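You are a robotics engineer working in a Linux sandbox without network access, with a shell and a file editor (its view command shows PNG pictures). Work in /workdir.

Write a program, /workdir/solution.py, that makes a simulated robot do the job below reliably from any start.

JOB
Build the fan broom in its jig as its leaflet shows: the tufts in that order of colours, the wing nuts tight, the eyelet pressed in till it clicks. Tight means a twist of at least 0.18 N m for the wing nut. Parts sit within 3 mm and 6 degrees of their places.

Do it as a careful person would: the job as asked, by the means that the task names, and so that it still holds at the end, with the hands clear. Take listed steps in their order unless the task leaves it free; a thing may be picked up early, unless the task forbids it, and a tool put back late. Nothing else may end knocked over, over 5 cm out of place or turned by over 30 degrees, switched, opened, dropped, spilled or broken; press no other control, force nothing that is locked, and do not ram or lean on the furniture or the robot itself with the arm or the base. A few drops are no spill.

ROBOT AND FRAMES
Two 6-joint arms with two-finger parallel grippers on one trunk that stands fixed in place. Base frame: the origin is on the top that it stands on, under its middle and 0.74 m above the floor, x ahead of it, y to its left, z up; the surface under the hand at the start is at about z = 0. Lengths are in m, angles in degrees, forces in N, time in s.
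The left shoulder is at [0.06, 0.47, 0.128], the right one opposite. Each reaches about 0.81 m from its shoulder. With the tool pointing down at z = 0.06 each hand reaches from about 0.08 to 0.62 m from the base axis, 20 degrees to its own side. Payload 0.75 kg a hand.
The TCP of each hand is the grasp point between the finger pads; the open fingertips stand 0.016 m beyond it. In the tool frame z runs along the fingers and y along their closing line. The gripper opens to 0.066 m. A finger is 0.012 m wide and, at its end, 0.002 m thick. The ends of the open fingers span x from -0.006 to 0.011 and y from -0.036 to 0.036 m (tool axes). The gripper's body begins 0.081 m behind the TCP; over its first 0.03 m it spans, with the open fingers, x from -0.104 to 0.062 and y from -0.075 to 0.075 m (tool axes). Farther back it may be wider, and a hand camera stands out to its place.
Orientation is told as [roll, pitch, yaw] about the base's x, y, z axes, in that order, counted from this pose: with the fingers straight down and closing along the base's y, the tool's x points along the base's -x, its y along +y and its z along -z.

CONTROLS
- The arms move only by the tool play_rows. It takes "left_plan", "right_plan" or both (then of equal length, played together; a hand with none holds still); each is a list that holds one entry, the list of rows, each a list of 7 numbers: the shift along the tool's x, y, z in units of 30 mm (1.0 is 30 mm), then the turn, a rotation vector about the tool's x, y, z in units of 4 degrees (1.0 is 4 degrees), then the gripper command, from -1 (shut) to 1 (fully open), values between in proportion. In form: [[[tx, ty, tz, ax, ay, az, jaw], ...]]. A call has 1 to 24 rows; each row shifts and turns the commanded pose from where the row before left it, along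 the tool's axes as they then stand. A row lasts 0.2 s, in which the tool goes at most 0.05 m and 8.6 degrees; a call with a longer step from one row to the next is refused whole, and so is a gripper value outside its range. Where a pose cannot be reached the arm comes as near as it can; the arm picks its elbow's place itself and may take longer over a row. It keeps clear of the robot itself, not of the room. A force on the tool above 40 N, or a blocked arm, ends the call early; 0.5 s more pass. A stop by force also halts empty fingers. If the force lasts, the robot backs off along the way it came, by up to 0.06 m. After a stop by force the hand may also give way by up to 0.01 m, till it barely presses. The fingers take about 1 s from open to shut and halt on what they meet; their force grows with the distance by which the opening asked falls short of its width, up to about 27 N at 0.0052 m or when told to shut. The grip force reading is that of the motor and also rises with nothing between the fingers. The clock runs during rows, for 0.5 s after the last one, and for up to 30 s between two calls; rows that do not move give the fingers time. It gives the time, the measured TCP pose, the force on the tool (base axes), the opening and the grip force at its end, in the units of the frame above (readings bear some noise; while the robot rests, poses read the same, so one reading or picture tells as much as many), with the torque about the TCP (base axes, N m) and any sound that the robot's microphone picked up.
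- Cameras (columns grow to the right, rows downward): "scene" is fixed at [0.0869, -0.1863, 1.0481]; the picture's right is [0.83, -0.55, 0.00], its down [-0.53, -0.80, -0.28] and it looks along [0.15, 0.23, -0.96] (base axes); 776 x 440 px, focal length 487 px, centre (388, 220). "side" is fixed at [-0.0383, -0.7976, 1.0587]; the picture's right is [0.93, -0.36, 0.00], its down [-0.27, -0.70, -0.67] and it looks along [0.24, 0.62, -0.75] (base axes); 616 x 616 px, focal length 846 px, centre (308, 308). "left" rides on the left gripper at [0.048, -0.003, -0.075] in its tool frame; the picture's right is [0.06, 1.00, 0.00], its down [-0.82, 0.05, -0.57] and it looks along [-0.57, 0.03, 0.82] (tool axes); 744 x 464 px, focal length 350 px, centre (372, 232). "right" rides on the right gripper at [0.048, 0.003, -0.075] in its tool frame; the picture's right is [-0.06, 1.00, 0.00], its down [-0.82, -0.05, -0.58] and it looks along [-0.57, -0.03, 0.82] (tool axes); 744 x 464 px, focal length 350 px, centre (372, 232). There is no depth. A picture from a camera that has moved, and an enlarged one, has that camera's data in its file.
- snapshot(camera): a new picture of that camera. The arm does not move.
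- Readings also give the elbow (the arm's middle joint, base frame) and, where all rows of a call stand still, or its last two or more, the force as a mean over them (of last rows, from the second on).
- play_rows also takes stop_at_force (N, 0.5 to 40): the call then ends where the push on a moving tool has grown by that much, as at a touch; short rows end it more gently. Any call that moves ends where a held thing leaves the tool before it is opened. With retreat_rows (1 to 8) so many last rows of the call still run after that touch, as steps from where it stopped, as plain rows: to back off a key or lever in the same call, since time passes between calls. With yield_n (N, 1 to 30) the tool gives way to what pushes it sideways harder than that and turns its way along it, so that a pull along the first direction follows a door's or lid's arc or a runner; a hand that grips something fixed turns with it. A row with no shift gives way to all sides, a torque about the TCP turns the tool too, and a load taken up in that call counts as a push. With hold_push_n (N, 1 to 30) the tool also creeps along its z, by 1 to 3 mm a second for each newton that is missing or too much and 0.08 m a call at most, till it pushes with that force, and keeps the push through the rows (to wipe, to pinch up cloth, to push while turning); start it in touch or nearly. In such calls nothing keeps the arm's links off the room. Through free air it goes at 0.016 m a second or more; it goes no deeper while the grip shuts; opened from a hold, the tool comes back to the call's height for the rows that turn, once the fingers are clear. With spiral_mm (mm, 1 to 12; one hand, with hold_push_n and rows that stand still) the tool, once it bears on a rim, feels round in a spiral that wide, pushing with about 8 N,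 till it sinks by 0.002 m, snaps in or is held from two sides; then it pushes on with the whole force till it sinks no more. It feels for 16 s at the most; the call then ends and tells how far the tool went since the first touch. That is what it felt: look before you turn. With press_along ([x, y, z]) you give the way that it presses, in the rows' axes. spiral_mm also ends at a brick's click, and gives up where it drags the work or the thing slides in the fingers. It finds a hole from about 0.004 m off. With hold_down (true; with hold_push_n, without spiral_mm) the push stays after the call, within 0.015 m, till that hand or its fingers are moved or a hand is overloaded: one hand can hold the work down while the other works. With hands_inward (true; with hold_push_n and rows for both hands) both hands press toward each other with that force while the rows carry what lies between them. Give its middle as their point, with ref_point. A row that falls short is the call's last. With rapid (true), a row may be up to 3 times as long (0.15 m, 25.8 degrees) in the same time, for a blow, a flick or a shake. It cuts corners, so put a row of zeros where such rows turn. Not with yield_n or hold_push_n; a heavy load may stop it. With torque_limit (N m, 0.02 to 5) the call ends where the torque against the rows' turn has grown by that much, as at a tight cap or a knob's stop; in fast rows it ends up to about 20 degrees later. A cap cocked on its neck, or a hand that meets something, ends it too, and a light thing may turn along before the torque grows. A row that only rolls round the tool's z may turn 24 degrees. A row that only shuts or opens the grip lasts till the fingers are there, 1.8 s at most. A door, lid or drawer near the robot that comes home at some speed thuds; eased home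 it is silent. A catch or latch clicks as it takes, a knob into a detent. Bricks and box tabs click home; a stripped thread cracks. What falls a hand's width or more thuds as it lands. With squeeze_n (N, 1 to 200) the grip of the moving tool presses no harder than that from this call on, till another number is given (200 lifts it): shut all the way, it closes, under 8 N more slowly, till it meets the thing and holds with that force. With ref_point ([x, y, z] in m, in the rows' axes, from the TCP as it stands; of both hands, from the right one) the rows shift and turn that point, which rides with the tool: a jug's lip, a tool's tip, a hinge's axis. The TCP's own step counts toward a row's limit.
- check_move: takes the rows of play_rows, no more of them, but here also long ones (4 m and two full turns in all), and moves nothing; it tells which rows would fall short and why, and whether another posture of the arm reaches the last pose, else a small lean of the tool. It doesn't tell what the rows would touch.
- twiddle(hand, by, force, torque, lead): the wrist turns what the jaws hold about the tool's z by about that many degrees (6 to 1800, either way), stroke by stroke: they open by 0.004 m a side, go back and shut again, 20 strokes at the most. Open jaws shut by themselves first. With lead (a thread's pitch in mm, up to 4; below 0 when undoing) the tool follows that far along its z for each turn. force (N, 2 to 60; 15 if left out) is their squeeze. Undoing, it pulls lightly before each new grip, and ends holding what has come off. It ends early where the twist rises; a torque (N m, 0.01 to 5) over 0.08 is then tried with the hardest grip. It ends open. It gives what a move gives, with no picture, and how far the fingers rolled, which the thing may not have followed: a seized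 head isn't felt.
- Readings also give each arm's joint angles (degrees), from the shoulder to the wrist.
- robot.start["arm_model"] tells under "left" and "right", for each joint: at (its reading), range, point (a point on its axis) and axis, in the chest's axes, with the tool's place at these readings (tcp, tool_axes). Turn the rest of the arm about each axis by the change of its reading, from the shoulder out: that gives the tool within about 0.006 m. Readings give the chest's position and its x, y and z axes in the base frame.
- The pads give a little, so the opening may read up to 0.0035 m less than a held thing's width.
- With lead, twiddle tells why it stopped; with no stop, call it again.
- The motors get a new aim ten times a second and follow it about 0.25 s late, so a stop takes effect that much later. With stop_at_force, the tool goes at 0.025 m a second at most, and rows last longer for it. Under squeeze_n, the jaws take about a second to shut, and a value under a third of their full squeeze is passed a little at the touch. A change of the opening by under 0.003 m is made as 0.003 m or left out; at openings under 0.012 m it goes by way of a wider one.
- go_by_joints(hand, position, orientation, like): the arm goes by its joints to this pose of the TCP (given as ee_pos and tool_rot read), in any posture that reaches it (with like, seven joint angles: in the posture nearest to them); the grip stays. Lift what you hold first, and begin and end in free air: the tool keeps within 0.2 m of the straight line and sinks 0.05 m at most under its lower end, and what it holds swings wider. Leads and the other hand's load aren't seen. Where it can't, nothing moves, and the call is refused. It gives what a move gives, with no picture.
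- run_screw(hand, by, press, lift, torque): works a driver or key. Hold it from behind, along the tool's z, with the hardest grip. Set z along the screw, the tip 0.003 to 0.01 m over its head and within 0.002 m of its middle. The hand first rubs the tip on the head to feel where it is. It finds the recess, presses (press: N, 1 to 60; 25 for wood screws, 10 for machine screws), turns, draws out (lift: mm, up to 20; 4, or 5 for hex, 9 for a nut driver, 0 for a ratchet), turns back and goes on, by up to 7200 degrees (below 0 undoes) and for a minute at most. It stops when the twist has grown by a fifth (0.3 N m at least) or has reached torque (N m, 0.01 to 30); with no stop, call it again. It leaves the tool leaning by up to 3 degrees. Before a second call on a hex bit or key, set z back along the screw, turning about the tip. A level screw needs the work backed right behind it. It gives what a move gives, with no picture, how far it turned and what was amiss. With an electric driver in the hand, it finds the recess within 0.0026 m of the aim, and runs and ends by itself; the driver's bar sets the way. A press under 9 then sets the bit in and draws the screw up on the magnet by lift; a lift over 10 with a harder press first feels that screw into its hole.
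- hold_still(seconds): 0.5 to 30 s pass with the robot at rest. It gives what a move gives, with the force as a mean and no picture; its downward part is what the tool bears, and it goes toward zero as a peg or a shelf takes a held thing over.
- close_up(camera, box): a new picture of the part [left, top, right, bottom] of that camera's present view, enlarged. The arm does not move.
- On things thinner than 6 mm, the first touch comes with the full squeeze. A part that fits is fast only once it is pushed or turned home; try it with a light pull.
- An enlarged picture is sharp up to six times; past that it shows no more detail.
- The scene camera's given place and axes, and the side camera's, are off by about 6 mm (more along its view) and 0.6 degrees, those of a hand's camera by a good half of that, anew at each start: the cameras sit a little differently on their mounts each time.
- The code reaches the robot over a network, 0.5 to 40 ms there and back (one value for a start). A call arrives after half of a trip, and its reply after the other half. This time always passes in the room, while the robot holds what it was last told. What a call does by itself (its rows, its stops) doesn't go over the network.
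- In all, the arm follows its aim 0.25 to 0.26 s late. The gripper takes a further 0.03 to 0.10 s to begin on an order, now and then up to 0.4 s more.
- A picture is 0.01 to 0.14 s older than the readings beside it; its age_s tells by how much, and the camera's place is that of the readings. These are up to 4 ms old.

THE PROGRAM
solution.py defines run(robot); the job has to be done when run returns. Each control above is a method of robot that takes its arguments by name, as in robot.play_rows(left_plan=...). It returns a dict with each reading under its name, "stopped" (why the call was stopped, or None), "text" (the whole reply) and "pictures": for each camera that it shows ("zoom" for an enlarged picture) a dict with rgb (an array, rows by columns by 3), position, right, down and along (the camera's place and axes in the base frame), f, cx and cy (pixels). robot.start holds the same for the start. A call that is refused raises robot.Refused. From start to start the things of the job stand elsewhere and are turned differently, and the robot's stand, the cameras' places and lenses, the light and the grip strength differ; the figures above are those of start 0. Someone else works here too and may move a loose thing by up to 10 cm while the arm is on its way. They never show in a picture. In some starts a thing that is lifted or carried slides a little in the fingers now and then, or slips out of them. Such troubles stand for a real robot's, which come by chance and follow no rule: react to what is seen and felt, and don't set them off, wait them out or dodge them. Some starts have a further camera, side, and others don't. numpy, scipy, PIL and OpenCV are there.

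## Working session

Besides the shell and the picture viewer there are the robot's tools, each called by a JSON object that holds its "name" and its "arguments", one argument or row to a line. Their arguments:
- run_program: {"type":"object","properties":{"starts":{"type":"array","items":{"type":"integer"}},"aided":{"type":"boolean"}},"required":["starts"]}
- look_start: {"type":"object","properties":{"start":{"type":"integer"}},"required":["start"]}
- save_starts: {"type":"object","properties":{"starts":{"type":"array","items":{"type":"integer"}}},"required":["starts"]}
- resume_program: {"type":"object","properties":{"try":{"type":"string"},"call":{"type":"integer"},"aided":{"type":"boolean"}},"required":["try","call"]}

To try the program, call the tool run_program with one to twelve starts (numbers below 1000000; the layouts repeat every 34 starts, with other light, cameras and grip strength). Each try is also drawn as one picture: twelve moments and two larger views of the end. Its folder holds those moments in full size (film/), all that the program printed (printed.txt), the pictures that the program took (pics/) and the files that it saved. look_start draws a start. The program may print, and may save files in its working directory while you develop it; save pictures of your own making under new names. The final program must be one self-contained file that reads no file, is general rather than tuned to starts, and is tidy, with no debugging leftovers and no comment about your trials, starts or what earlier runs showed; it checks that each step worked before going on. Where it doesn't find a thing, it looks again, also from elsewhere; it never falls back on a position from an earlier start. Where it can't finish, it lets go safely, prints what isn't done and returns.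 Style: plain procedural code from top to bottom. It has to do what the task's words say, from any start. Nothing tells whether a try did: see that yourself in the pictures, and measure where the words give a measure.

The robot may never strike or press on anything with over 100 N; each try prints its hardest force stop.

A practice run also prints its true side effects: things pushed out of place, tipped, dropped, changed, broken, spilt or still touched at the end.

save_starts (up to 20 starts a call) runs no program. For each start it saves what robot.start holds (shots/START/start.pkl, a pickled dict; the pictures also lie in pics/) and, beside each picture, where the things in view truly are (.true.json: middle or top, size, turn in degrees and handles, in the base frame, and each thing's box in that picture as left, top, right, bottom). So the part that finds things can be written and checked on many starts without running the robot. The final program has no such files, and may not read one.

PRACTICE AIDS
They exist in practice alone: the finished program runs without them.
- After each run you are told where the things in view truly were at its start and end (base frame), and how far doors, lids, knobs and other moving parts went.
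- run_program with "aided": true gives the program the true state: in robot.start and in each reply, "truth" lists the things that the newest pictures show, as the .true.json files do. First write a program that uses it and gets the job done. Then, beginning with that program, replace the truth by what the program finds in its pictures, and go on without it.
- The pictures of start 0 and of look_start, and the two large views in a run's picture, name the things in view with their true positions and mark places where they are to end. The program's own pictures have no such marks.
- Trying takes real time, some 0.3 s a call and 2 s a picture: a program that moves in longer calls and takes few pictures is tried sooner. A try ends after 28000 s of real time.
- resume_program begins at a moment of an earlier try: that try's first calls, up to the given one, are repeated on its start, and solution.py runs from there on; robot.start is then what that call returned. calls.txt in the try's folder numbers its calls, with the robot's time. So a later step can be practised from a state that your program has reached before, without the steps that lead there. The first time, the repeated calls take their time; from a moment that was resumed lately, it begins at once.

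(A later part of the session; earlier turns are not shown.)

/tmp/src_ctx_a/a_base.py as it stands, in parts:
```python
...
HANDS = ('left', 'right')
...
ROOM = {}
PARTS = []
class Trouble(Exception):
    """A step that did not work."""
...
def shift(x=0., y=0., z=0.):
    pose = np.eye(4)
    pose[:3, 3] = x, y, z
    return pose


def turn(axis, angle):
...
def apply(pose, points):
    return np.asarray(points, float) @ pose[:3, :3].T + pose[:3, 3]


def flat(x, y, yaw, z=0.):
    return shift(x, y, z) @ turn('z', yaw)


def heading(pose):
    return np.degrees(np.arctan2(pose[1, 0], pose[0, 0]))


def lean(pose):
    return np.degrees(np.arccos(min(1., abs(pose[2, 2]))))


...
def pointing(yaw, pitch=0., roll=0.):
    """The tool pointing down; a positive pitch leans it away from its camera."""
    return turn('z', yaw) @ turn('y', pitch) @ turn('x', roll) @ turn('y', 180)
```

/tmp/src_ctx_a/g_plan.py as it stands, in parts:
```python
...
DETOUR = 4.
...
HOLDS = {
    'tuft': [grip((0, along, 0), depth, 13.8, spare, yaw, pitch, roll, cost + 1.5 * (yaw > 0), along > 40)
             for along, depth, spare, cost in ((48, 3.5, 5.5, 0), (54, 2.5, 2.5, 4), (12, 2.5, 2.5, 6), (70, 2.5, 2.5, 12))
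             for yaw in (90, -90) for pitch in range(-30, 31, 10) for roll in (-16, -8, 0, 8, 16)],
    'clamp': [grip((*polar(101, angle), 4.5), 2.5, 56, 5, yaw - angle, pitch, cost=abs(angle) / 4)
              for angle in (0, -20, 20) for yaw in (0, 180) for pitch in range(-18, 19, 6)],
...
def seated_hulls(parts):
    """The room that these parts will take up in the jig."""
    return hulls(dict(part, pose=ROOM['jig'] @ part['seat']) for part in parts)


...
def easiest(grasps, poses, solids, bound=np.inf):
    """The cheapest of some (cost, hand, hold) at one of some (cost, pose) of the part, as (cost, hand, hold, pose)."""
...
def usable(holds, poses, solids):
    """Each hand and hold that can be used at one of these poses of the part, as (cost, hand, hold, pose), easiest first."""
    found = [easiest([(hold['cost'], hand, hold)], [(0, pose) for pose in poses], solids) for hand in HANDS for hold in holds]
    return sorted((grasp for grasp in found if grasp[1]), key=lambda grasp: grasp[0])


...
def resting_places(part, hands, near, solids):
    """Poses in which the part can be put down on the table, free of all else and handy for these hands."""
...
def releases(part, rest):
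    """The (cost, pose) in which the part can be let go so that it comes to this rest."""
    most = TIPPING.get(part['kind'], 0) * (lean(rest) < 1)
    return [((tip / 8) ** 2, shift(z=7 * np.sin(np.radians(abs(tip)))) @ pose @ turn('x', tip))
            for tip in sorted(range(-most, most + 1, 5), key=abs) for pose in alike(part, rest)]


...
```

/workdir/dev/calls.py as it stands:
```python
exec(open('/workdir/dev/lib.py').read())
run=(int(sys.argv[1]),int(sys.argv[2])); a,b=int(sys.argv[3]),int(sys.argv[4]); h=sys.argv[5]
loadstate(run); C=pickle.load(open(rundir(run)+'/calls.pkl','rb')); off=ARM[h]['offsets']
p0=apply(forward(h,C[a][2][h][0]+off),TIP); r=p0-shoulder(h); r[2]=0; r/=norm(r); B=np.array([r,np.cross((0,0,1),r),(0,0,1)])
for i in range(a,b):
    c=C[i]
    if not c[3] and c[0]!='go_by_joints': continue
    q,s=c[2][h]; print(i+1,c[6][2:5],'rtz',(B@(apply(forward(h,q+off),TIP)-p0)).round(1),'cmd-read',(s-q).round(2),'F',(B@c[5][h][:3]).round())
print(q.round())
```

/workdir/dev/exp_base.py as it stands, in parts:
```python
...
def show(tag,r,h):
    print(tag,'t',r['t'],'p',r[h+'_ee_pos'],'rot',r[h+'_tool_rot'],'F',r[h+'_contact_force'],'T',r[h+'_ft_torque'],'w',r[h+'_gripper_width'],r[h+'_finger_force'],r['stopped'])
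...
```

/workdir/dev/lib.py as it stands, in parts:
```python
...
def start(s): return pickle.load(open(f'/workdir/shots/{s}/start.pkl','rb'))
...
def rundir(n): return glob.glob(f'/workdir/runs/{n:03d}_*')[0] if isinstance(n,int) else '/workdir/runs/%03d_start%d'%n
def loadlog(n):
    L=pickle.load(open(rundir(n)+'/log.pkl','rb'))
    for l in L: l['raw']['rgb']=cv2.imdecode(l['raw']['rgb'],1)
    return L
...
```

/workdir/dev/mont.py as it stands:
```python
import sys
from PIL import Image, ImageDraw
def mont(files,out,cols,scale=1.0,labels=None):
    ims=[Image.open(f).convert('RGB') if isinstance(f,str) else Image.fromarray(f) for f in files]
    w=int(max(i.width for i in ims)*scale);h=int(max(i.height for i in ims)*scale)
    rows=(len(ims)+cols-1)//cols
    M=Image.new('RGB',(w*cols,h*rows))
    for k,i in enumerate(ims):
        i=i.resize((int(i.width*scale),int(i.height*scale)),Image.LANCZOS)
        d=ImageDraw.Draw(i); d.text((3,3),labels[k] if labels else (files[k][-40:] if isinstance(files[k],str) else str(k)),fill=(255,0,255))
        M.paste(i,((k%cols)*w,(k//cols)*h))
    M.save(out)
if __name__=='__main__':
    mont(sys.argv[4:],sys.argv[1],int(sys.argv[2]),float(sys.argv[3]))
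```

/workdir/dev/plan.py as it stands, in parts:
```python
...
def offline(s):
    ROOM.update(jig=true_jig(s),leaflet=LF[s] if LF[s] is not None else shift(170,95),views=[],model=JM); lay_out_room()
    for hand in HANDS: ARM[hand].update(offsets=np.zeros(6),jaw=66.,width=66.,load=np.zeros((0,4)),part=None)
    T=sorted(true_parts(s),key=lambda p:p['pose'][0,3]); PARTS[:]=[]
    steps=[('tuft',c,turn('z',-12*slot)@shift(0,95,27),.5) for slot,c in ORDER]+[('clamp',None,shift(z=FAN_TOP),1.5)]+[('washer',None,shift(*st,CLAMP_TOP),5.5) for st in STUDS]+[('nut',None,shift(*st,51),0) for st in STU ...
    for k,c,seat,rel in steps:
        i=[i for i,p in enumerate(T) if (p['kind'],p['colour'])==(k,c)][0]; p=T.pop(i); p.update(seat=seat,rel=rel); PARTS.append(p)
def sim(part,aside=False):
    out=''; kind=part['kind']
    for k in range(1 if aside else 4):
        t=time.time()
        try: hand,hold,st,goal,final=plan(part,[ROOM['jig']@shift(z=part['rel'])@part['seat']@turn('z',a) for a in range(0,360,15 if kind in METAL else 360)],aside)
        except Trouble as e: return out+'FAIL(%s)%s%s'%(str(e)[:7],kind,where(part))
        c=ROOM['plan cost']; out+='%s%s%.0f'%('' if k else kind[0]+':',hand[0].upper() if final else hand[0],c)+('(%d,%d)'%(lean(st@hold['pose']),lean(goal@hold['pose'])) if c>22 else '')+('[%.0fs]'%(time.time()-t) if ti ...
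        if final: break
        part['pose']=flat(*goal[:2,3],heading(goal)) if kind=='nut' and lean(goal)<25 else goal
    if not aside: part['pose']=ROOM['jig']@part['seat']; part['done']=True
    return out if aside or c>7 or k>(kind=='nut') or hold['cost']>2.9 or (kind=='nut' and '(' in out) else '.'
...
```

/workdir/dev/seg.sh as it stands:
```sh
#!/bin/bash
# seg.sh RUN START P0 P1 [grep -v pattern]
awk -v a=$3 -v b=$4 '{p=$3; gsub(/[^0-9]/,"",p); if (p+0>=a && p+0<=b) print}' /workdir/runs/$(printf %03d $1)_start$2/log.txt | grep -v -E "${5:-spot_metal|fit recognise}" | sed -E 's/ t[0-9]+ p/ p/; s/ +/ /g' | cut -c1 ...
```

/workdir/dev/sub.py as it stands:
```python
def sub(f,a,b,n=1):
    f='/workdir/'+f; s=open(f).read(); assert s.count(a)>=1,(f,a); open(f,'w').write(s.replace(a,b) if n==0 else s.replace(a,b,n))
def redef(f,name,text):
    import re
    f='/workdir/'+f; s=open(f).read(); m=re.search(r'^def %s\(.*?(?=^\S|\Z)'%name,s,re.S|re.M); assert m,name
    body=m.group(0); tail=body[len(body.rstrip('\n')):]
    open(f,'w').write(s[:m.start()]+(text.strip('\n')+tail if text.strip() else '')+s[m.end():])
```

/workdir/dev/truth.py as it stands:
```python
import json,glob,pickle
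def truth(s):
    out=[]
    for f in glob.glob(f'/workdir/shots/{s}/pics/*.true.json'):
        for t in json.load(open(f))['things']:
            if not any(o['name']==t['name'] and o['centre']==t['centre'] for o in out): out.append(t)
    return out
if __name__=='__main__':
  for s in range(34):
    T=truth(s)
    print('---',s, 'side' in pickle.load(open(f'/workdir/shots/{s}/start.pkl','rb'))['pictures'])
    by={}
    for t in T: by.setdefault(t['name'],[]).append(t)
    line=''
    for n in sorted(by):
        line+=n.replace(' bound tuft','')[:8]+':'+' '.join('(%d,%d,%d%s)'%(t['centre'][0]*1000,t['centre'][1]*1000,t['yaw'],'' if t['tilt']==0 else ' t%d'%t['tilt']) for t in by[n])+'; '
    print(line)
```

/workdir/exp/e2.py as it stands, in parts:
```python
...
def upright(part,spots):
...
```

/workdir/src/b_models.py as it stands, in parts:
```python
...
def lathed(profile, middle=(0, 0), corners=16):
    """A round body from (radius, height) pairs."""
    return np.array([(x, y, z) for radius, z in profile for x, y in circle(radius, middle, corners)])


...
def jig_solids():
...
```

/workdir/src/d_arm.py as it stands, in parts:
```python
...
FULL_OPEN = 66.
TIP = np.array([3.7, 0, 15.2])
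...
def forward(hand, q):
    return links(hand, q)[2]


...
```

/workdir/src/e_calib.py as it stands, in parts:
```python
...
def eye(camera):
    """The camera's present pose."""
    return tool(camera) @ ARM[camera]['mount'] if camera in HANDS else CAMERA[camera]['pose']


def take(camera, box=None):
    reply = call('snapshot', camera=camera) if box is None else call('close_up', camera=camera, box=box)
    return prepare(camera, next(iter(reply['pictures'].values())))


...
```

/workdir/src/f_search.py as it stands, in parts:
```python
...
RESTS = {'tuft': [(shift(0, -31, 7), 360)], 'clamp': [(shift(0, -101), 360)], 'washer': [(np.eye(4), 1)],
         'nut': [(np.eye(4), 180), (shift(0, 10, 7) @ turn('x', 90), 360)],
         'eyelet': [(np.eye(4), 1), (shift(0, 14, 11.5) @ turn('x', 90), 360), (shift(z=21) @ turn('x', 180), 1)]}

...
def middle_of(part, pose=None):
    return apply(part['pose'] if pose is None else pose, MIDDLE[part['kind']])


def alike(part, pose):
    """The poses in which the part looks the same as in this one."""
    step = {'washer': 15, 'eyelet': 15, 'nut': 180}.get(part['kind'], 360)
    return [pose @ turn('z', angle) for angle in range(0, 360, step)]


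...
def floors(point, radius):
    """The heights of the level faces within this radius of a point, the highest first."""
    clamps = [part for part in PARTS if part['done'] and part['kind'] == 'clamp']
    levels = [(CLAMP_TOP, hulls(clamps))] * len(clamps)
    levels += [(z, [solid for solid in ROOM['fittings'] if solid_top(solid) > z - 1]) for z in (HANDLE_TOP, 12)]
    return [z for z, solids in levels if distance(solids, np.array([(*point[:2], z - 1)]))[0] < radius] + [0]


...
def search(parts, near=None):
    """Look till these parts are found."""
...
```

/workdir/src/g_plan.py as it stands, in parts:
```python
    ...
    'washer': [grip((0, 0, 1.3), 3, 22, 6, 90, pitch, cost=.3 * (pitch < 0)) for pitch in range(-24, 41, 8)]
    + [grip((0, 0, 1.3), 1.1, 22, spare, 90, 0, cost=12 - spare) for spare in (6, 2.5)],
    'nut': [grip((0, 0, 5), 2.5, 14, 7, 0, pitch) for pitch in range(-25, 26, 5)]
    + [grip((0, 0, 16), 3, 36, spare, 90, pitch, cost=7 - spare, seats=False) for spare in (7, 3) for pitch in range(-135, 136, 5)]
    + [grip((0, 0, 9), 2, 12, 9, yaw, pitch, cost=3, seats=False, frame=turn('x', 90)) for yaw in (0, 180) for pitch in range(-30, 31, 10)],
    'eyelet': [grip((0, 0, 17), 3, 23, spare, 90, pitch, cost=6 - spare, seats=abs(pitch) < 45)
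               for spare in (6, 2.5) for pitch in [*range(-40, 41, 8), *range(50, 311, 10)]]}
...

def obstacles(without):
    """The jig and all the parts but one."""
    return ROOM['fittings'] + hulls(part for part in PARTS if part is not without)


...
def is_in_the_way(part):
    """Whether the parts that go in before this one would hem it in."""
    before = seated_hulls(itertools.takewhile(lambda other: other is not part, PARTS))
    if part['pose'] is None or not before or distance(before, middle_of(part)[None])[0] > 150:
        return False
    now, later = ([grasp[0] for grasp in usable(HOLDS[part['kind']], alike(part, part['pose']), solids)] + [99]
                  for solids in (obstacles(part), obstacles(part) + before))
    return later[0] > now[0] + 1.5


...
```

```bash
cd /workdir; python3 dev/sum.py 39 29 | cut -c1-260; dev/seg.sh 39 29 100 146 'spot_metal|sink|scan|fit recog|lower|over entry|fit look_at_seat'
```

```text
== 29 S nl(19)@35 BL@40+ YL@53+ YL@66+ RL@79+ RL@92? RL@93+ GL@106+ GL@119- GL@132+ cr@145 cL@150+ wR@164~+ wR@178+ wR@192+ nL@206+T nr(107)@224{nut was gone when hand came down}S nr(22)@247? nr(23)@248{nut was not where it had been seen}S nr(109)@260{nut was 
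[296 p101] held ['try_seat'] [ 0.1 -0.3 0.9] 0.88/1 [('err', [4, -6, 0], 'tilt 2/2')]
[302 p103] held ['try_seat'] [ 0.2 -0.5 -0.1] 0.94/1 [('err', [4, -5, 0], 'tilt 1/2')]
[308 p104] try_seat True (-0.2, 0)
[313 p106] fit fit_coloured tuft 0.81 55 [ 3.4 2.1 0. -0.1 0.1 4. ]
[313 p106] check_seat True [ 0.2 -1.3 0.1 -0.1 0.1 -0.5] [([459, 171, 27], -114.0, 0, [0.02, 0.034])]
[313 p106] plan ===== green tuft ([337, 374, 7], -5, 0) left seat w13/24 lean 0,0 cost 1
[315 p107] fit fit_coloured tuft 0.97 67 [ 1. 2.1 -1. -0.1 -0. 3.6]
[315 p107] find_again ([336, 368, 7], -1, 0)
[322 p108] fit pick tuft 0.97 68 [-0.4 -0.2 -1.1 -0.2 0. 0. ]
[331 p109] held ['pick'] [-0.1 0.1 -0.3] 0.90/1 [('err', [6, -4, -1], 'tilt 1/1')]
[331 p109] pick True width 12.9
[333 p110] held ['look_past'] [-0.4 0. 0.4] 0.88/1 [('err', [4, -3, -1], 'tilt 0/0')]
[339 p112] held ['try_seat'] [ 0.1 -0. -0.2] 0.88/1 [('err', [5, -2, 0], 'tilt 1/1')]
[344 p114] held ['try_seat'] [ 0.6 -0.2 -0.5] 0.86/1 [('err', [4, -2, 0], 'tilt 0/1')]
[350 p116] held ['try_seat'] [ 0.1 -0.3 -0.2] 0.96/1 [('err', [4, -2, 0], 'tilt 0/0')]
[355 p117] try_seat True (-0.2, 0)
[360 p119] fit fit_coloured tuft 0.97 65 [ 2.1 0.3 0.2 -0.1 -0.1 -0.9]
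[360 p119] check_seat True [ 0.6 -1.2 0.3 -0.1 0. 0.1] [([283, 155, 27], -55.0, 0, [0.02, 0.034])]
[360 p119] plan ===== green tuft ([417, 339, 7], -10, 0) left seat w13/24 lean 0,0 cost 1
[362 p120] fit fit_coloured tuft 0.94 65 [ 1.1 2.3 -1.1 -0. -0. 2.1]
[362 p120] find_again ([417, 335, 7], -8, 0)
[368 p121] fit pick tuft 0.91 64 [-0.3 -0.5 -1.4 -0.1 0. -0.1]
[377 p122] held ['pick'] [-0.1 0.2 -1.2] 0.90/1 [('err', [6, -6, -3], 'tilt 1/0')]
[377 p122] pick True width 12.9
[379 p123] held ['look_past'] [ 0.4 -0.4 -0.1] 0.94/1 [('err', [2, -5, -2], 'tilt 0/1')]
[384 p125] held ['try_seat'] [ 0.1 -0.2 0.5] 0.92/1 [('err', [2, -5, -2], 'tilt 1/1')]
[388 p127] held ['try_seat'] [ 0. -0.4 0.4] 0.69/1 [('err', [2, -5, -1], 'tilt 1/1')]
[393 p129] held ['try_seat'] [-0. 0.1 -0.5] 0.90/1 [('err', [3, -6, -1], 'tilt 1/2')]
[400 p130] try_seat True (-0.2, 0)
[405 p132] fit fit_coloured tuft 0.88 60 [ 1.2 0.6 0.1 -0.1 0.1 2.5]
[405 p132] check_seat False [ 1. 3.3 0.2 -0.2 0.1 0.2] [([495, 156, 27], -127.0, 0, [0.02, 0.034])]
[405 p132] plan ===== green tuft ([464, 110, 27], -37, 0) left seat w13/24 lean 0,0 cost 2
[407 p133] fit fit_coloured tuft 0.86 59 [ 1.7 -0.3 0.3 -0. 0. 2.3]
[407 p133] find_again ([465, 108, 27], -38, 0)
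[414 p134] fit pick tuft 0.80 56 [ 0.2 0.3 -0.4 -0.2 0.1 -0.1]
[423 p135] held ['pick'] [-0.5 0. 0.9] 0.96/1 [('err', [3, -5, 0], 'tilt 1/1')]
[423 p135] pick True width 12.9
[426 p136] held ['look_past'] [ 0.1 0.1 -0.6] 0.89/1 [('err', [2, -6, 0], 'tilt 1/1')]
[431 p138] held ['try_seat'] [-0.1 0. 0.5] 0.85/1 [('err', [3, -6, 0], 'tilt 1/1')]
[435 p140] held ['try_seat'] [-0.4 0.2 0.3] 0.75/1 [('err', [2, -6, 1], 'tilt 1/1')]
[442 p142] held ['try_seat'] [ 0.8 -0.7 -0.4] 0.90/1 [('err', [3, -5, 1], 'tilt 1/1')]
[447 p143] try_seat True (-0.2, 0)
[452 p145] fit fit_coloured tuft 0.65 45 [ 3. 2.3 -0. 0. -0. 2.8]
[452 p145] check_seat True [ 0.4 -1.3 -0.1 0.1 0.1 0.1] [([490, 153, 27], -126.0, 0, [0.02, 0.034])]
[452 p145] plan ===== clamp ([416, -381, 4], 95, 0) right rest [195. -25.] w56/66 lean 0,0 cost 7 cpu 3.2
[455 p146] fit fit_coloured clamp 0.91 130 [ 0.2 0.9 -0.1 -0.3 -0.2 -1.5]
[455 p146] find_again ([418, -379, 4], 93, 0)
```

```bash
cd /workdir/dev; ./py <<'EOF'
L=loadlog((39,29))
last=None
for i in range(112,160):
    T=[(np.round(np.array(t['centre'])*1000).astype(int).tolist(),t['yaw'],t['tilt']) for t in L[i]['truth'] or [] if 'green' in t['name']]
    if T!=last: print(i,L[i]['stack'][1:4],T)
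    last=T
EOF
grep -i -A12 "side effect" ../runs/039_start29/*.txt | head -30; ls ../runs/039_start29
```

```text
112 ['look_at_seat', 'try_seat', 'insert'] [([279, 160, 51], -55.0, 1), ([418, 392, 7], -97.0, 0)]
113 ['take_close', 'close_look', 'look_in_hand'] [([279, 160, 45], -55.0, 1), ([418, 392, 7], -97.0, 0)]
115 ['take_close', 'close_look', 'look_in_hand'] [([280, 159, 35], -55.0, 0), ([418, 392, 7], -97.0, 0)]
117 ['look_at_seat', 'check_seat', 'insert'] [([283, 155, 27], -55.0, 0), ([418, 392, 7], -97.0, 0)]
121 ['take_close', 'close_look', 'look_in_hand'] [([283, 155, 27], -55.0, 0), ([424, 391, 28], -97.0, 0)]
122 ['take_close', 'close_look', 'look_in_hand'] [([283, 155, 27], -55.0, 0), ([493, 156, 58], -126.0, 1)]
123 ['look_at_seat', 'look_past', 'try_seat'] [([283, 155, 27], -55.0, 0), ([493, 157, 57], -126.0, 1)]
124 ['take_close', 'close_look', 'look_in_hand'] [([283, 155, 27], -55.0, 0), ([497, 158, 53], -127.0, 1)]
126 ['take_close', 'close_look', 'look_in_hand'] [([283, 155, 27], -55.0, 0), ([496, 158, 48], -127.0, 1)]
128 ['take_close', 'close_look', 'look_in_hand'] [([283, 155, 27], -55.0, 0), ([494, 160, 37], -127.0, 2)]
130 ['look_at_seat', 'check_seat', 'insert'] [([283, 155, 27], -55.0, 0), ([495, 156, 27], -127.0, 0)]
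134 ['take_close', 'close_look', 'look_in_hand'] [([283, 155, 27], -55.0, 0), ([496, 154, 42], -128.0, 1)]
135 ['take_close', 'close_look', 'look_in_hand'] [([283, 155, 27], -55.0, 0), ([493, 154, 54], -126.0, 1)]
137 ['take_close', 'close_look', 'look_in_hand'] [([283, 155, 27], -55.0, 0), ([494, 158, 51], -127.0, 1)]
139 ['take_close', 'close_look', 'look_in_hand'] [([283, 155, 27], -55.0, 0), ([494, 158, 45], -127.0, 1)]
141 ['take_close', 'close_look', 'look_in_hand'] [([283, 155, 27], -55.0, 0), ([494, 157, 36], -127.0, 1)]
143 ['look_at_seat', 'check_seat', 'insert'] [([235, 217, 21], -60.0, 10), ([490, 153, 27], -126.0, 0)]
calls.pkl
calls.txt
film
film.png
log.pkl
log.txt
moments.pkl
pics
printed.txt
solution.py
state.pkl
```

```bash
cd /workdir/dev; RAW=1 COLS=2 S=.7 python3 show.py 39 29 140 142 143 130; python3 calls.py 39 29 436 452 left
```

```text
437 ['lower', 'try_seat', 'insert'] rtz [0. 0. 0.] cmd-read [ 0.06 -0.46 -0.05  0.09 -0.49 -0.01] F [-2. -1.  3.]
438 ['lower', 'try_seat', 'insert'] rtz [ 0.7  0.1 -2.1] cmd-read [ 0.07 -0.43 -0.02  0.11 -0.36  0.02] F [ 1. -0.  3.]
439 ['lower', 'try_seat', 'insert'] rtz [ 0.6 -0.1 -4.5] cmd-read [ 0.1  -0.49  0.1   0.09 -0.4   0.03] F [ 2. -1.  4.]
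440 ['lower', 'try_seat', 'insert'] rtz [-0.1 -0.  -7.8] cmd-read [ 0.03 -0.35 -0.31  0.09 -0.03  0.06] F [2. 1. 3.]
441 ['lower', 'try_seat', 'insert'] rtz [-0.3  0.1 -8.3] cmd-read [ 0.07 -0.25 -0.3   0.09 -0.17  0.08] F [0. 0. 4.]
444 ['lower', 'try_seat', 'insert'] rtz [  0.   -0.  -10.9] cmd-read [-0.02 -0.26 -0.31  0.1  -0.06 -0.  ] F [ 3. -0.  3.]
445 ['lower', 'try_seat', 'insert'] rtz [ -0.4   1.  -13.8] cmd-read [ 0.06 -0.17 -0.56  0.1   0.16  0.13] F [4. 0. 4.]
446 ['lower', 'try_seat', 'insert'] rtz [ -0.9   0.9 -16.6] cmd-read [ 0.17 -0.06 -0.82  0.09  0.29  0.17] F [ 3. -0.  3.]
447 ['slide', 'try_seat', 'insert'] rtz [ -0.   -6.1 -17.8] cmd-read [ 0.2  -1.24 -0.5   0.35 -0.21  0.23] F [-0.  0. -0.]
448 ['back_off', 'insert', 'bring'] rtz [  0.1  -8.  -17.9] cmd-read [ 0.12 -1.26 -0.49  0.04 -0.16  0.22] F [-4.  1. -2.]
449 ['back_off', 'insert', 'bring'] rtz [-0.7 -7.8 22.3] cmd-read [-0.11 -1.91 -1.45 -0.    0.66 -0.05] F [ 2.  0. -5.]
450 ['back_off', 'insert', 'bring'] rtz [-0.6 -7.8 24.5] cmd-read [-0.11 -1.77 -1.28  0.01  0.44 -0.06] F [11.  1. -2.]
[ 39.  41.  55.   3.  86. -84.]
```

View /workdir/viz/show.png

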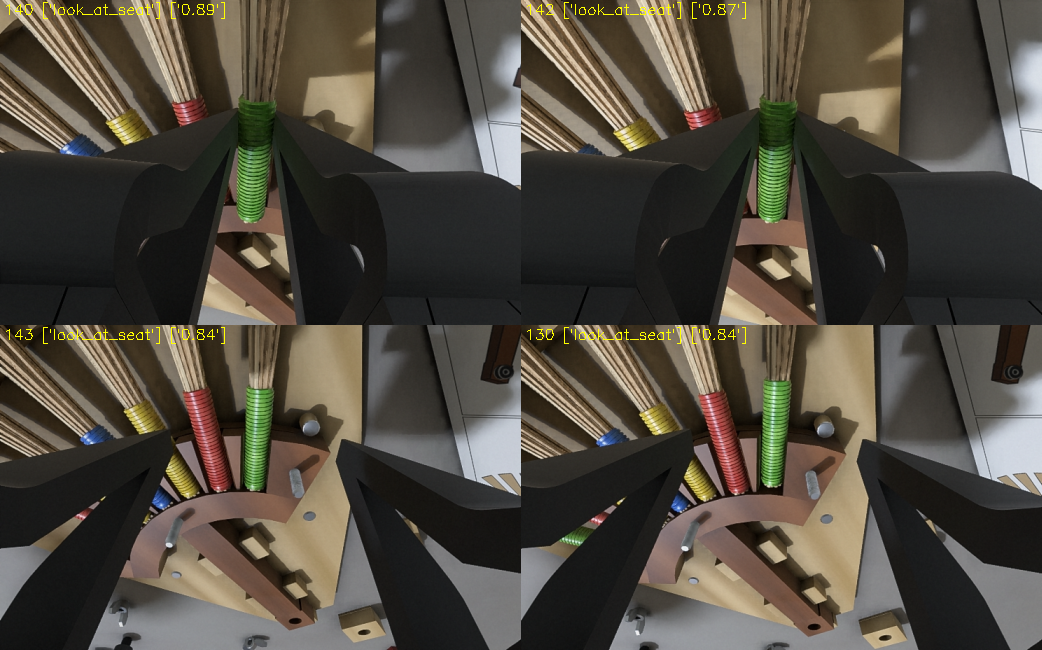

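```bash
cd /workdir/dev; cat > moves.py <<'EOF'
# moves.py RUN [starts]: things that moved between sightings while not in a hand
exec(open('/workdir/dev/lib.py').read())
import re
run=int(sys.argv[1]); starts=sys.argv[2:] or sorted((re.search(r'start(\d+)',d).group(1) for d in glob.glob('/workdir/runs/%03d_*'%run)),key=int)
for s in starts:
    L=pickle.load(open(rundir((run,int(s)))+'/log.pkl','rb')); last={}
    for i,l in enumerate(L):
        tip=apply(forward(l['camera'],l['arm']['q']+l['arm']['offsets']),TIP) if l['arm'] else None
        for t in l['truth'] or []:
            k=t.get('id',t['name']); c=np.array(t['centre'])*1000
            same=[u for u in l['truth'] if u['name']==t['name']]
            if len(same)>1 or t['name'] in ('wing nut','washer') or 'tuft' in t['name']: k=(t['name'],)
            last.setdefault(k,[])
            held=tip is not None and l['arm']['jaw']<5 and norm(c-tip)<60
            if not any(norm(c-p[0])<12 for p in last[k]):
                if not held and len(last[k])>=({'wing nut':3,'washer':3}.get(t['name'],1+(t['name'].split()[0] in('red','yellow','green') and 'tuft' in t['name']))) and not(tip is not None and norm(c-tip)<95 and 'check_seat' in l['stack']+['check_seat']*('put_down' in l['stack'])):
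                    near=min(last[k],key=lambda p:norm(c-p[0]))
                    print(s,'p%d'%i,l['stack'][1:5],t['name'],c.round(),t['yaw'],t['tilt'],'nearest earlier',near[0].round(),near[1:], 'tip',None if tip is None else tip.round())
                last[k].append((c,t['yaw'],i))
EOF
python3 moves.py 39 2>&1 | cut -c1-230 | head -40
```

```text
5 p125 ['scan', 'search', 'bring', 'fit_in'] clamp bar [ 261. -256.    5.] -9.0 0 nearest earlier [ 253. -266.    5.] (-5.0, 0) tip [ 252. -363.  158.]
8 p184 ['take_close', 'close_look', 'find_again', 'pick'] wing nut [ 209. -209.    6.] -105.0 115 nearest earlier [ 194. -227.    7.] (-87.0, 0) tip [ 173. -224.   44.]
14 p182 ['scan', 'search', 'bring', 'fit_in'] wing nut [ 497. -346.  160.] 105.0 91 nearest earlier [ 501. -450.   54.] (119.0, 181) tip [ 464. -356.  156.]
14 p184 ['take_close', 'scan', 'search', 'bring'] wing nut [ 589. -341.    6.] 121.0 115 nearest earlier [ 501. -450.   54.] (119.0, 181) tip [ 464. -356.  156.]
29 p143 ['look_at_seat', 'check_seat', 'insert', 'bring'] green bound tuft [235. 217.  21.] -60.0 10 nearest earlier [279. 160.  45.] (-55.0, 113) tip [471. 119.  65.]
29 p224 ['take_close', 'close_look', 'find_again', 'pick'] wing nut [ 67. -79.   7.] -78.0 90 nearest earlier [ 76. -65.   7.] (-86.0, 0) tip [ 82. -58.  51.]
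29 p225 ['take_close', 'close_look', 'pick', 'bring'] wing nut [  47. -108.    7.] -78.0 90 nearest earlier [ 67. -79.   7.] (-78.0, 224) tip [ 70. -65.  24.]
```

```bash
cd /workdir; cat dev/seatfit.py; cat exp/c3.py | head -40; cat dev/py; sed -n 1,12p dev/truth.py
```

```text
exec(open('/workdir/dev/lib.py').read())
def fit(pic,seat,guess,play,pl,mode):
    fr=guess@shift(*seat[:3,3])
    if mode=='old': return fit_model(ROOM['model'],pic,guess,np.r_[3,3,2,.5,.5,.5,play*PLAY/2],(14,8,4,3),fr,play=pl)
    d=np.r_[3,3,2,.5,.5,.5,PLAY/2]*(1 if play==1 else np.r_[[.25]*6,[.1]*6])
    fs=[fit_model(ROOM['model'],pic,guess,d,r,fr,play=pl) for r in ((4,3,3),(8,4,3),(14,8,4,3))[:3 if play==1 else 2]]
    return max(fs,key=lambda f:f[1]-.02*norm(apply(f[0],seat[:3,3])-apply(guess,seat[:3,3])))
for s in map(int,sys.argv[2:]):
    run=(int(sys.argv[1]),s); loadstate(run); L=loadlog(run); st={}
    for i,l in enumerate(L):
        if 'look_at_seat' not in l['stack'] or 'look_at_nut' in l['stack']: continue
        at_moment(run,l); pic=repic(l); hand=l['camera']; part=ARM[hand]['part']
        if part:
            seat=part['seat']; kind=part['kind']
            for piece in part['pieces']: hide(pic,pic['tool']@ARM[hand]['held'],piece,5)
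        if kind=='tuft': continue
        if 'look_past' in l['stack']:
            for m,v in st.items(): print(v[2])
            st={m:[l['jig'],ROOM['play'],'%d %s%d %s'%(s,kind[0],i,m)] for m in('old','new')}
        for m,v in st.items():
            p,sh,n,_,pl=fit(pic,seat,v[0],.1 if 'try_seat' in l['stack'][:3] and 'look_past' not in l['stack'] else 1,v[1],m)
            v[2]+=' .%d(%4.1f %4.1f %4.1f)'%(sh*100,*(apply(p,seat[:3,3])-apply(v[0],seat[:3,3]))); v[0],v[1]=p,np.clip(pl,-PLAY,PLAY)
    for m,v in st.items(): print(v[2])

def quick(robot):
    ROOM.update(robot=robot,views=[],heard='',mistakes=[],play=np.zeros(3),jig=flat(360,-90,0),leaflet=shift(250,95)); lay_out_room()
    for hand in HANDS:
        pose=read_pose(robot.start,hand)
        ARM[hand].update({'q':inverse(hand,pose),'sent':pose,'offsets':np.zeros(6),'joints':robot.start[hand+'_joint angles'],'jaw':FULL_OPEN,'width':FULL_OPEN,'load':np.zeros((0,4)),'part':None})
    for hand in HANDS: resync(hand); park(hand)
def sink2(hand, goal, point, drop, gain=1.):
    arm=ARM[hand]
    def miss(q):
        pose=forward(hand,q+arm['offsets'])
        return np.r_[(apply(pose,point)-apply(goal,point))[:2], wrap(heading(pose)-heading(goal))]
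    end=joints_for(hand,shift(z=-drop)@tool(hand)); step=end-arm['q']
    slopes=np.array([miss(end+np.eye(6)[k])-miss(end) for k in (0,4,5)]).T
    fix=np.zeros(6); fix[[0,4,5]]=-gain*np.linalg.solve(slopes,miss(end))
    sent=inverse(hand,arm['sent'])
    sent[[0,5]]=(arm['q']+FRICTION*np.clip((step+fix)/FINE,-1,1))[[0,5]]
    count=int(np.ceil(drop/2.5))
    play(hand,[forward(hand,sent+fix+step*(k+1)/count) for k in range(count)])
def run(robot):
    quick(robot); hand='right'; rng=np.random.default_rng(0)
    for R,ln in ((400,0),(500,0),(600,15)):
        p=shoulder(hand)+(*polar(R,50),0); p[2]=85
        top=over(hand,p,ln)@shift(*-TIP); B=np.array([(*polar(1,50),0),(*polar(1,-40),0),(0,0,1)])
        travel(hand,shift(z=30)@top)
        for mode,hs,gain in (('big',(5,0),1),('small',(9.5,7,4.5,2,0),1),('small.6',(9.5,7,4.5,2,0),.6)):
            E=[]
            for k in range(7):
                slide(hand,shift(*(B[0]*-24*rng.choice([-.4,1])+(0,0,22)))@top)
                err=lambda h:B@(apply(tool(hand),TIP)-apply(shift(z=h)@top,TIP)); row=[]
                slide(hand,shift(z=19)@top,8); slide(hand,shift(z=-7)@tool(hand),2.5); row+=[err(12)]
                for h in hs:
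                    sink2(hand,top,TIP,max(1,err(h)[2]),gain); row+=[err(h)]
                E.append(np.concatenate(row[:1]+row[-2:]))
            print(R,mode,'mean',np.mean(E,0).round(1),'sd',np.std(E,0).round(1))
#!/bin/bash
# run a snippet with lib loaded
cd /workdir/dev; (echo "import sys; sys.path.insert(0,'/workdir/dev')"; echo "exec(open('/workdir/dev/lib.py').read())"; cat) > /tmp/snip$$.py; OMP_NUM_THREADS=1 python3 /tmp/snip$$.py "$@"
import json,glob,pickle
def truth(s):
    out=[]
    for f in glob.glob(f'/workdir/shots/{s}/pics/*.true.json'):
        for t in json.load(open(f))['things']:
            if not any(o['name']==t['name'] and o['centre']==t['centre'] for o in out): out.append(t)
    return out
if __name__=='__main__':
  for s in range(34):
    T=truth(s)
    print('---',s, 'side' in pickle.load(open(f'/workdir/shots/{s}/start.pkl','rb'))['pictures'])
    by={}
```

```bash
cd /workdir/dev; cp -r ../src /workdir/src_039; python3 - <<'EOF'
from sub import *
F='src/f_search.py'; G='src/g_plan.py'; H='src/h_handle.py'; D='src/d_arm.py'; E='src/e_calib.py'; I='src/i_finish.py'
sub(F,"""         'nut': [(np.eye(4), 180), (shift(0, 10, 7) @ turn('x', 90), 360)],
""","""         'nut': [(np.eye(4), 180), *((shift(0, 10, 7) @ turn('x', 90) @ turn('z', rolled), 360) for rolled in (0, -16, 16)),
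                 (shift(z=5.9) @ turn('x', 115) @ shift(z=-10), 360)],
""")
redef(G,'grip','''
def make_hold(pose, point, width, spare, cost, seats):
    """A way to hold a part: the tool's pose on it, and the point that the fingers press on."""
    return dict(pose=pose, pinch=apply(inv(pose), point), width=width, opening=min(FULL_OPEN, width + 2 * spare),
                cost=cost, seats=seats, sag=0.)


def grip(point, depth, width, spare, yaw, pitch, roll=0, cost=0., seats=True):
    """A hold with the fingertips so deep beyond the point."""
    pose = shift(*point) @ pointing(yaw, pitch, roll) @ shift(-TIP[0], 0, depth - TIP[2])
    return make_hold(pose, point, width, spare, cost + (roll / 12) ** 2, seats)


def low_grip(pose, point, floor, width, spare, yaw, pitch, cost, seats):
    """A hold on a flat part that lies in this pose, with the lower corner of the fingertips on the floor under the point."""
    pinch, slope, side = apply(pose, point), np.radians(abs(pitch)), 1 if pitch >= 0 else -1
    height = min(3.5, pinch[2] - floor + .4)
    beside = (min(10, height / np.tan(slope + .01)) - height / np.tan(1.29 - slope)) / 2
    corner = flat(*pinch[:2], heading(pose) + yaw, max(floor + .4, pinch[2] - 6.6)) @ shift(side * beside)
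    on_part = inv(pose) @ corner @ pointing(0, pitch) @ shift(5 * side - TIP[0], 0, -TIP[2])
    return dict(make_hold(on_part, point, width, spare, cost, seats), sag=1.2)
''')
sub(G,"""    + [grip((0, 0, 1.3), 1.1, 22, spare, 90, 0, cost=12 - spare) for spare in (6, 2.5)],
""","""    + [low_grip(np.eye(4), (0, 0, 1.3), 0, 22, spare, 90, pitch, 12 - spare, True) for spare in (6, 2.5) for pitch in range(-16, 33, 8)],
""")
sub(G,"""range(-25, 26, 5)]
    + [grip((0, 0, 16), 3, 36, spare, 90, pitch, cost=7 - spare, seats=False) for spare in (7, 3) for pitch in range(-135, 136, 5)]
    + [grip((0, 0, 9), 2, 12, 9, yaw, pitch, cost=3, seats=False, frame=turn('x', 90)) for yaw in (0, 180) for pitch in range(-30, 31, 10)],
""","""range(-25, 26, 5)],
""")
sub(G,'''def obstacles(without):''','''def holds_of(part, pose):
    """The holds on a part in this pose; a nut can also be taken by the tips of its wings, however it lies."""
    if part['kind'] != 'nut':
        return HOLDS[part['kind']]
    floor = floors(middle_of(part, pose), 7)[0]
    return HOLDS['nut'] + [low_grip(pose, (0, 0, 16), floor, 36, spare, yaw, pitch, 7 - spare, False)
                           for spare in (7, 3) for yaw in (90, -90) for pitch in range(-50, 51, 5)]


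def obstacles(without):''')
sub(G,"usable(HOLDS[part['kind']], alike(part, part['pose']), solids)] + [99]","usable(holds_of(part, part['pose']), alike(part, part['pose']), solids)] + [99]")
redef(G,'plan','''
def onward_cost(part, rest, gives, solids, bound):
    """What it costs to go on from a rest: to the seat, or else by a hold from the part's top, which can set it upright."""
    poses = [(0, pose) for pose in alike(part, rest)]
    cost = easiest(gives[:40], poses, solids, min(bound, 99))[0]
    if bound > 99 and cost >= 99:
        steep = [(40 + hold['cost'], hand, hold) for hand in HANDS for hold in holds_of(part, rest) if hold['pose'][2, 2] < -.55]
        cost = easiest(steep, poses, solids, 99)[0]
    return cost


def plan(part, seats, aside=False):
    """The next move of a part, straight to a seat or to a rest from which that is easier; None if there is none.

    Gives the hand, the hold, the part's pose as that hold counts it, the pose to bring it to, and whether that is a seat.
    """
    solids, holds = obstacles(part), holds_of(part, part['pose'])
    takes = usable(holds, alike(part, part['pose']), solids)
    gives = usable([hold for hold in holds if hold['seats']], seats, solids)
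    if not gives:
        raise Trouble(f'the seat of the {part["kind"]} is blocked or out of reach')
    if not takes:
        return None
    best = min(((take[0] + give[0] - take[2]['cost'], *take[1:], give[3], True) for take in takes for give in gives
                if take[1] == give[1] and take[2] is give[2] and not aside), key=lambda move: move[0], default=(np.inf,))
    least = DETOUR + takes[0][0] + gives[0][0]
    later = solids + seated_hulls(PARTS)
    for rest in resting_places(part, {takes[0][1], gives[0][1]}, middle_of(part), later) if best[0] > least + 2 else ():
        bound = best[0] - DETOUR - takes[0][0]
        onward = onward_cost(part, rest, gives, later, bound)
        cost, hand, hold, release = easiest(takes, releases(part, rest), solids, best[0] - DETOUR - onward)
        if hand and onward < bound:
            start = next(take[3] for take in takes if take[1] == hand and take[2] is hold)
            best = DETOUR + onward + cost, hand, hold, start, release, False
    ROOM['plan cost'] = best[0]
    return best[1:] or None
''')
EOF
sed -i 's/try: hand,hold,st,goal,final=plan(\(.*\))$/try: hand,hold,st,goal,final=plan(\1) or [][0]/; s/except Trouble as e/except (Trouble,IndexError) as e/' plan.py; grep -n "plan(" plan.py
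```

```text
16:        try: hand,hold,st,goal,final=plan(part,[ROOM['jig']@shift(z=part['rel'])@part['seat']@turn('z',a) for a in range(0,360,15 if kind in METAL else 360)],aside) or [][0]
```

```bash
cd /workdir/dev; python3 - <<'EOF'
from sub import *
G='src/g_plan.py'
redef(G,'onward_cost','''
def onward_cost(part, rest, gives, solids, bound):
    """What it costs to go on from a rest: to the seat, or else by a hold from the part's top, which can set it upright."""
    poses = [(0, pose) for pose in alike(part, rest)]
    cost = easiest(gives[:40], poses, solids, bound)[0]
    holds = [hold for hold in holds_of(part, rest) if hold['pose'][2, 2] < -.55] if cost > 40 else []
    return easiest([(40 + hold['cost'], hand, hold) for hand in HANDS for hold in holds], poses, solids, cost)[0]
''')
EOF
export OMP_NUM_THREADS=1; (timeout 570 python3 plan.py $(seq 0 2 33) > /tmp/pa.txt 2>&1 &  timeout 570 python3 plan.py $(seq 1 2 33) > /tmp/pb.txt 2>&1; wait); sort -n /tmp/pa.txt /tmp/pb.txt
```

```text
  cost, hand, hold, release = easiest(takes, releases(part, rest), solids, best[0] - DETOUR - onward)
  cost, hand, hold, release = easiest(takes, releases(part, rest), solids, best[0] - DETOUR - onward)
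/workdir/src/g_plan.py:164: RuntimeWarning: invalid value encountered in scalar subtract
/workdir/src/g_plan.py:164: RuntimeWarning: invalid value encountered in scalar subtract
0 | . . . . . . . . . . . . . . .
1 | . . . . . . . . . . . n:r51(14,14)l17L1 . n:r28(30,45)*R1 .
2 | . . . . . . . . . . . . . n:r54(19,19)r16R1 .
3 | . . . . . . . . . . . . . . .
4 | . . . . . . . . . . . n:r49(4,4)l18R3 . . .
5 | . . . . . . . . . . . . n:r26(30,45)*R1 n:r24(14,55)R1 .
6 | . . . . . . . . . . . . FAIL(list in)nut[248, 125] . .
7 | t:L6* . . . . . . . . . . . . . .
8 | . . . . . . . . . . . n:r24(14,55)R1 FAIL(list in)nut[189, -95] . .
9 n:l18 | . . . . . . . . . . . . . . .
10 | . . . . . . . . . . . FAIL(list in)nut[245, -55] . . .
11 n:l23(34,45)* | . . . . . . . . . . . . . . .
12 | . . . . . . . . . . . . . . .
13 | . . . . . . . . . . . . . . .
14 t:l8 | . . . . . . . . . . . . . FAIL(list in)nut[341, -227] .
15 | . . . . . . . . . . . . . n:r51(14,14)l16R1 .
16 t:l8 | . . . . . . . . . . . . . . .
17 t:l11 | . . . . . . . . . . . n:r23(34,45)*R2 . . .
18 t:l13* | . . . . . . . . . . . . . . .
19 | . . . . . . . c:r8L3 . . . n:l27(25,44)*L1 . . .
20 | . . . . . . . . . . . n:r23(50,34)*R1 n:r55(25,25)r16R1 . .
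21 t:l6 | . . . . . . t:l10R5 . . . . . . FAIL(list in)nut[544, -109] .
22 | . . . . . . . . . . . . . . .
23 | . . . . . . . . . . . . . . .
24 t:l9 | . . . . . . . . . . . . . . e:l12R1
25 t:l6 | . . . . . . . . . . . . . . .
26 n:r57(25,25) | . . . . . . . . . . . n:r24(14,55)R3 . . .
27 t:l13* | . . . . . . . . . . . . . . .
28 | . . . . . . . . . . . . . n:r50(4,4)r16R1 .
29 n:l19 | . . . . . . . c:r6L2 w:R12 w:R7 . n:r51(14,14)l17L1 . . .
30 t:l6 | . . . . . . . . . . . . . . .
31 | . . . . . . . . . . . . . . .
32 t:l6 | . . . . . . . . . . . . FAIL(list in)nut[174, 51] FAIL(list in)nut[380, -272] .
```

```bash
cd /workdir/dev; cat > lay.py <<'EOF'
exec(open('/workdir/dev/plan.py').read().split("if __name__")[0])
def draw(center,R=90,S=2):
    im=np.full((2*R*S,2*R*S,3),235,np.uint8)
    def poly(c,col):
        p=((c[:,:2]-center)[:,::-1]*(-1,-1)+R)*S
        cv2.fillConvexPoly(im,cv2.convexHull(p.round().astype(np.int32)),col)
    for c,m in sorted(jig_solids(),key=lambda s:s[0][:,2].max()): g=int(200-3*c[:,2].max()); poly(apply(ROOM['jig'],c),(g,g,g-30))
    poly(lathed([(50,0)]),(0,0,0))
    for p in PARTS:
        for c,m in p['solids']: poly(apply(p['pose'],c),(200,0,0) if p['kind']=='nut' else (0,120,200))
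    return im
ims=[]
for s,xy in eval(sys.argv[1]):
    offline(s); im=draw(np.array(xy,float)); cv2.putText(im,'%d %s'%(s,xy),(3,14),0,.5,(0,0,0)); ims.append(im)
cv2.imwrite('/workdir/viz/show.png',np.vstack([np.hstack((ims+[ims[0]*0]*4)[k:k+3]) for k in range(0,len(ims),3)])[...,::-1])
EOF
python3 lay.py '[(6,(248,125)),(8,(189,-95)),(10,(245,-55)),(14,(341,-227)),(21,(544,-109)),(32,(174,51)),(32,(380,-272)),(1,(200,0)),(26,(200,0))]' 2>&1 | tail -3
```

```text
(no output)
```

View /workdir/viz/show.png

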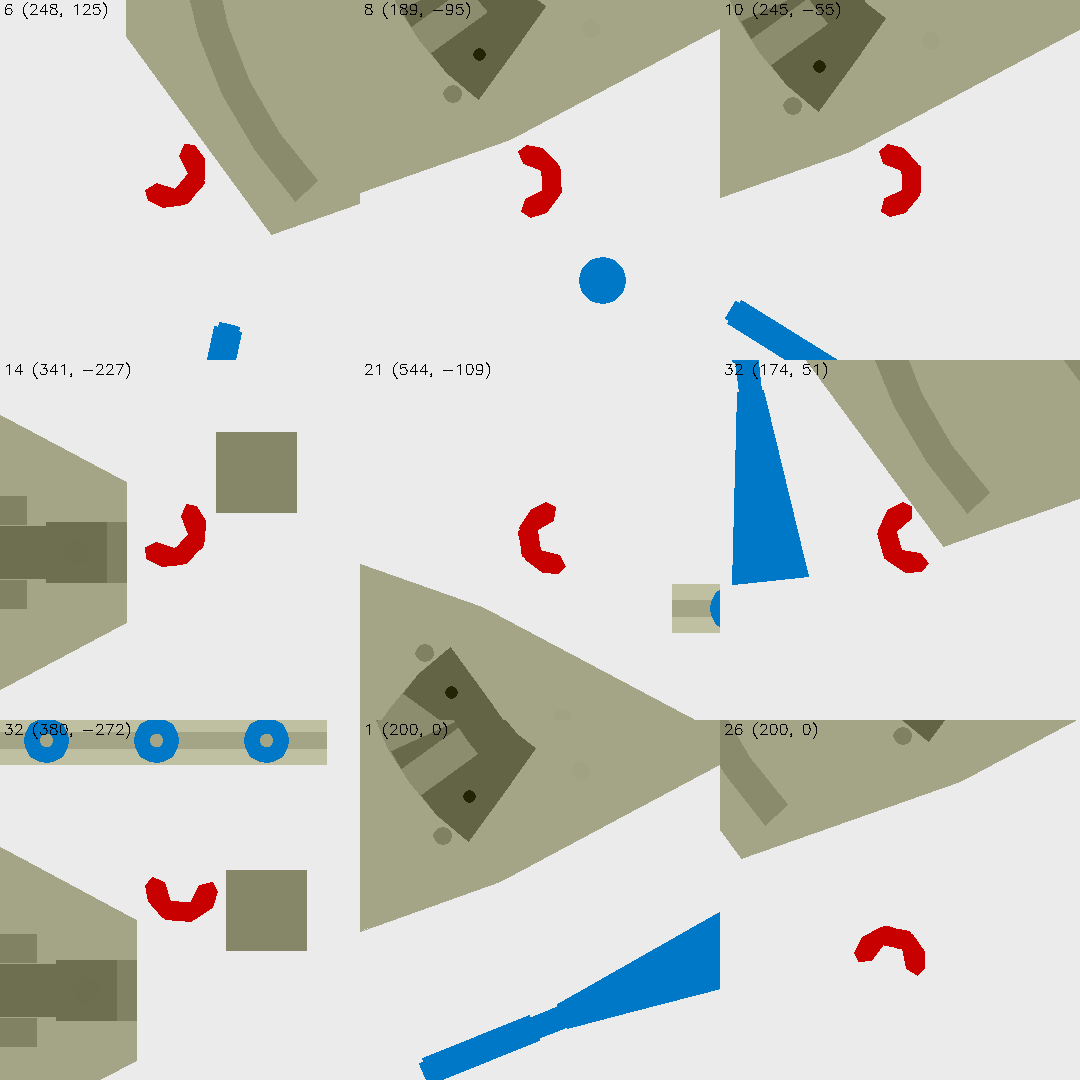

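```bash
cd /workdir/dev; python3 - <<'EOF'
from sub import *
G='src/g_plan.py'
redef(G,'low_grip','''
def low_grip(pose, point, across, floor, width, spare, pitch, roll=0, cost=0., seats=True):
    """A hold across a flat part that lies in this pose, with the lower corner of the fingertips on the floor."""
    pinch, slope, side = apply(pose, point), np.radians(abs(pitch)), 1 if pitch >= 0 else -1
    height = min(3.5, pinch[2] - floor + .4)
    beside = (min(10, height / np.tan(slope + .01)) - height / np.tan(1.29 - slope)) / 2
    level = max(floor + .4 + (width / 2 + spare + 2) * abs(np.sin(np.radians(roll))), pinch[2] - 6.6)
    corner = flat(*pinch[:2], heading(pose @ across) + 90, level) @ shift(side * beside) @ turn('x', roll)
    on_part = inv(pose) @ corner @ pointing(0, pitch) @ shift(5 * side - TIP[0], 0, -TIP[2])
    return dict(make_hold(on_part, point, width, spare, cost + (roll / 8) ** 2, seats), sag=1.2)
''')
sub(G,"low_grip(np.eye(4), (0, 0, 1.3), 0, 22, spare, 90, pitch, 12 - spare, True) for spare in (6, 2.5) for pitch in range(-16, 33, 8)],",
"low_grip(np.eye(4), (0, 0, 1.3), np.eye(4), 0, 22, spare, pitch, cost=12 - spare)\n       for spare in (6, 2.5) for pitch in range(-16, 33, 8)],")
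redef(G,'holds_of','''
def holds_of(part, pose):
    """The holds on a part in this pose. A nut can also be taken by both wing tips or, as it lies, by one wing from its top."""
    if part['kind'] != 'nut':
        return HOLDS[part['kind']]
    floor, ways = floors(middle_of(part, pose), 7)[0], list(itertools.product((0, 180), range(-50, 51, 5)))
    tips = [low_grip(pose, (0, 0, 16), turn('y', flip), floor, 36, spare, pitch, 0, 7 - spare, False)
            for flip, pitch in ways for spare in (7, 3)]
    wings = [low_grip(pose, (13.35 * side, 0, 16.9), turn('y', 18.5 * side + flip), floor, 10.5, 3, pitch, roll, 3, False)
             for flip, pitch in ways for side in (1, -1) for roll in (0, -12, 12) if lean(pose) > 45]
    return HOLDS['nut'] + tips + [hold for hold in wings if hold['pose'][2, 2] < -.15]
''')
sub(G,"""        cost, hand, hold, release = easiest(takes, releases(part, rest), solids, best[0] - DETOUR - onward)
        if hand and onward < bound:
""","""        if onward >= bound:
            continue
        cost, hand, hold, release = easiest(takes, releases(part, rest), solids, best[0] - DETOUR - onward)
        if hand:
""")
EOF
sed -i "s/+('\*' if hold\['cost'\]>2.9 else '')/+('w' if hold['width']==10.5 else '*' if hold['cost']>2.9 else '')/" plan.py
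export OMP_NUM_THREADS=1; (timeout 570 python3 plan.py $(seq 0 2 33) > /tmp/pa.txt 2>&1 &  timeout 570 python3 plan.py $(seq 1 2 33) > /tmp/pb.txt 2>&1; wait); sort -n /tmp/pa.txt /tmp/pb.txt | sed 's/ \.//g'
```

```text
0 |
1 | n:r51(14,14)l17L1 n:r28(30,45)*R1
2 | n:r54(19,19)r16R1
3 |
4 | n:r49(4,4)l18R3
5 |
6 n:l20w |
7 | t:L6*
8 | n:l24(46,42)wR1
9 n:l18 |
10 | n:l23(35,47)wR3
11 n:l20w |
12 |
13 |
14 t:l8 | n:r22(32,47)wR1
15 | n:r51(14,14)l16R1
16 t:l8 |
17 t:l11 |
18 t:l13* |
19 | c:r8L3 n:l24(30,46)wL1
20 |
21 t:l6 | t:l10R5
22 |
23 |
24 t:l9 | e:l12R1
25 t:l6 |
26 n:r57(25,25) |
27 t:l13* |
29 n:l19 | c:r6L2 w:R12 w:R7 n:r23(50,38)wL1
```

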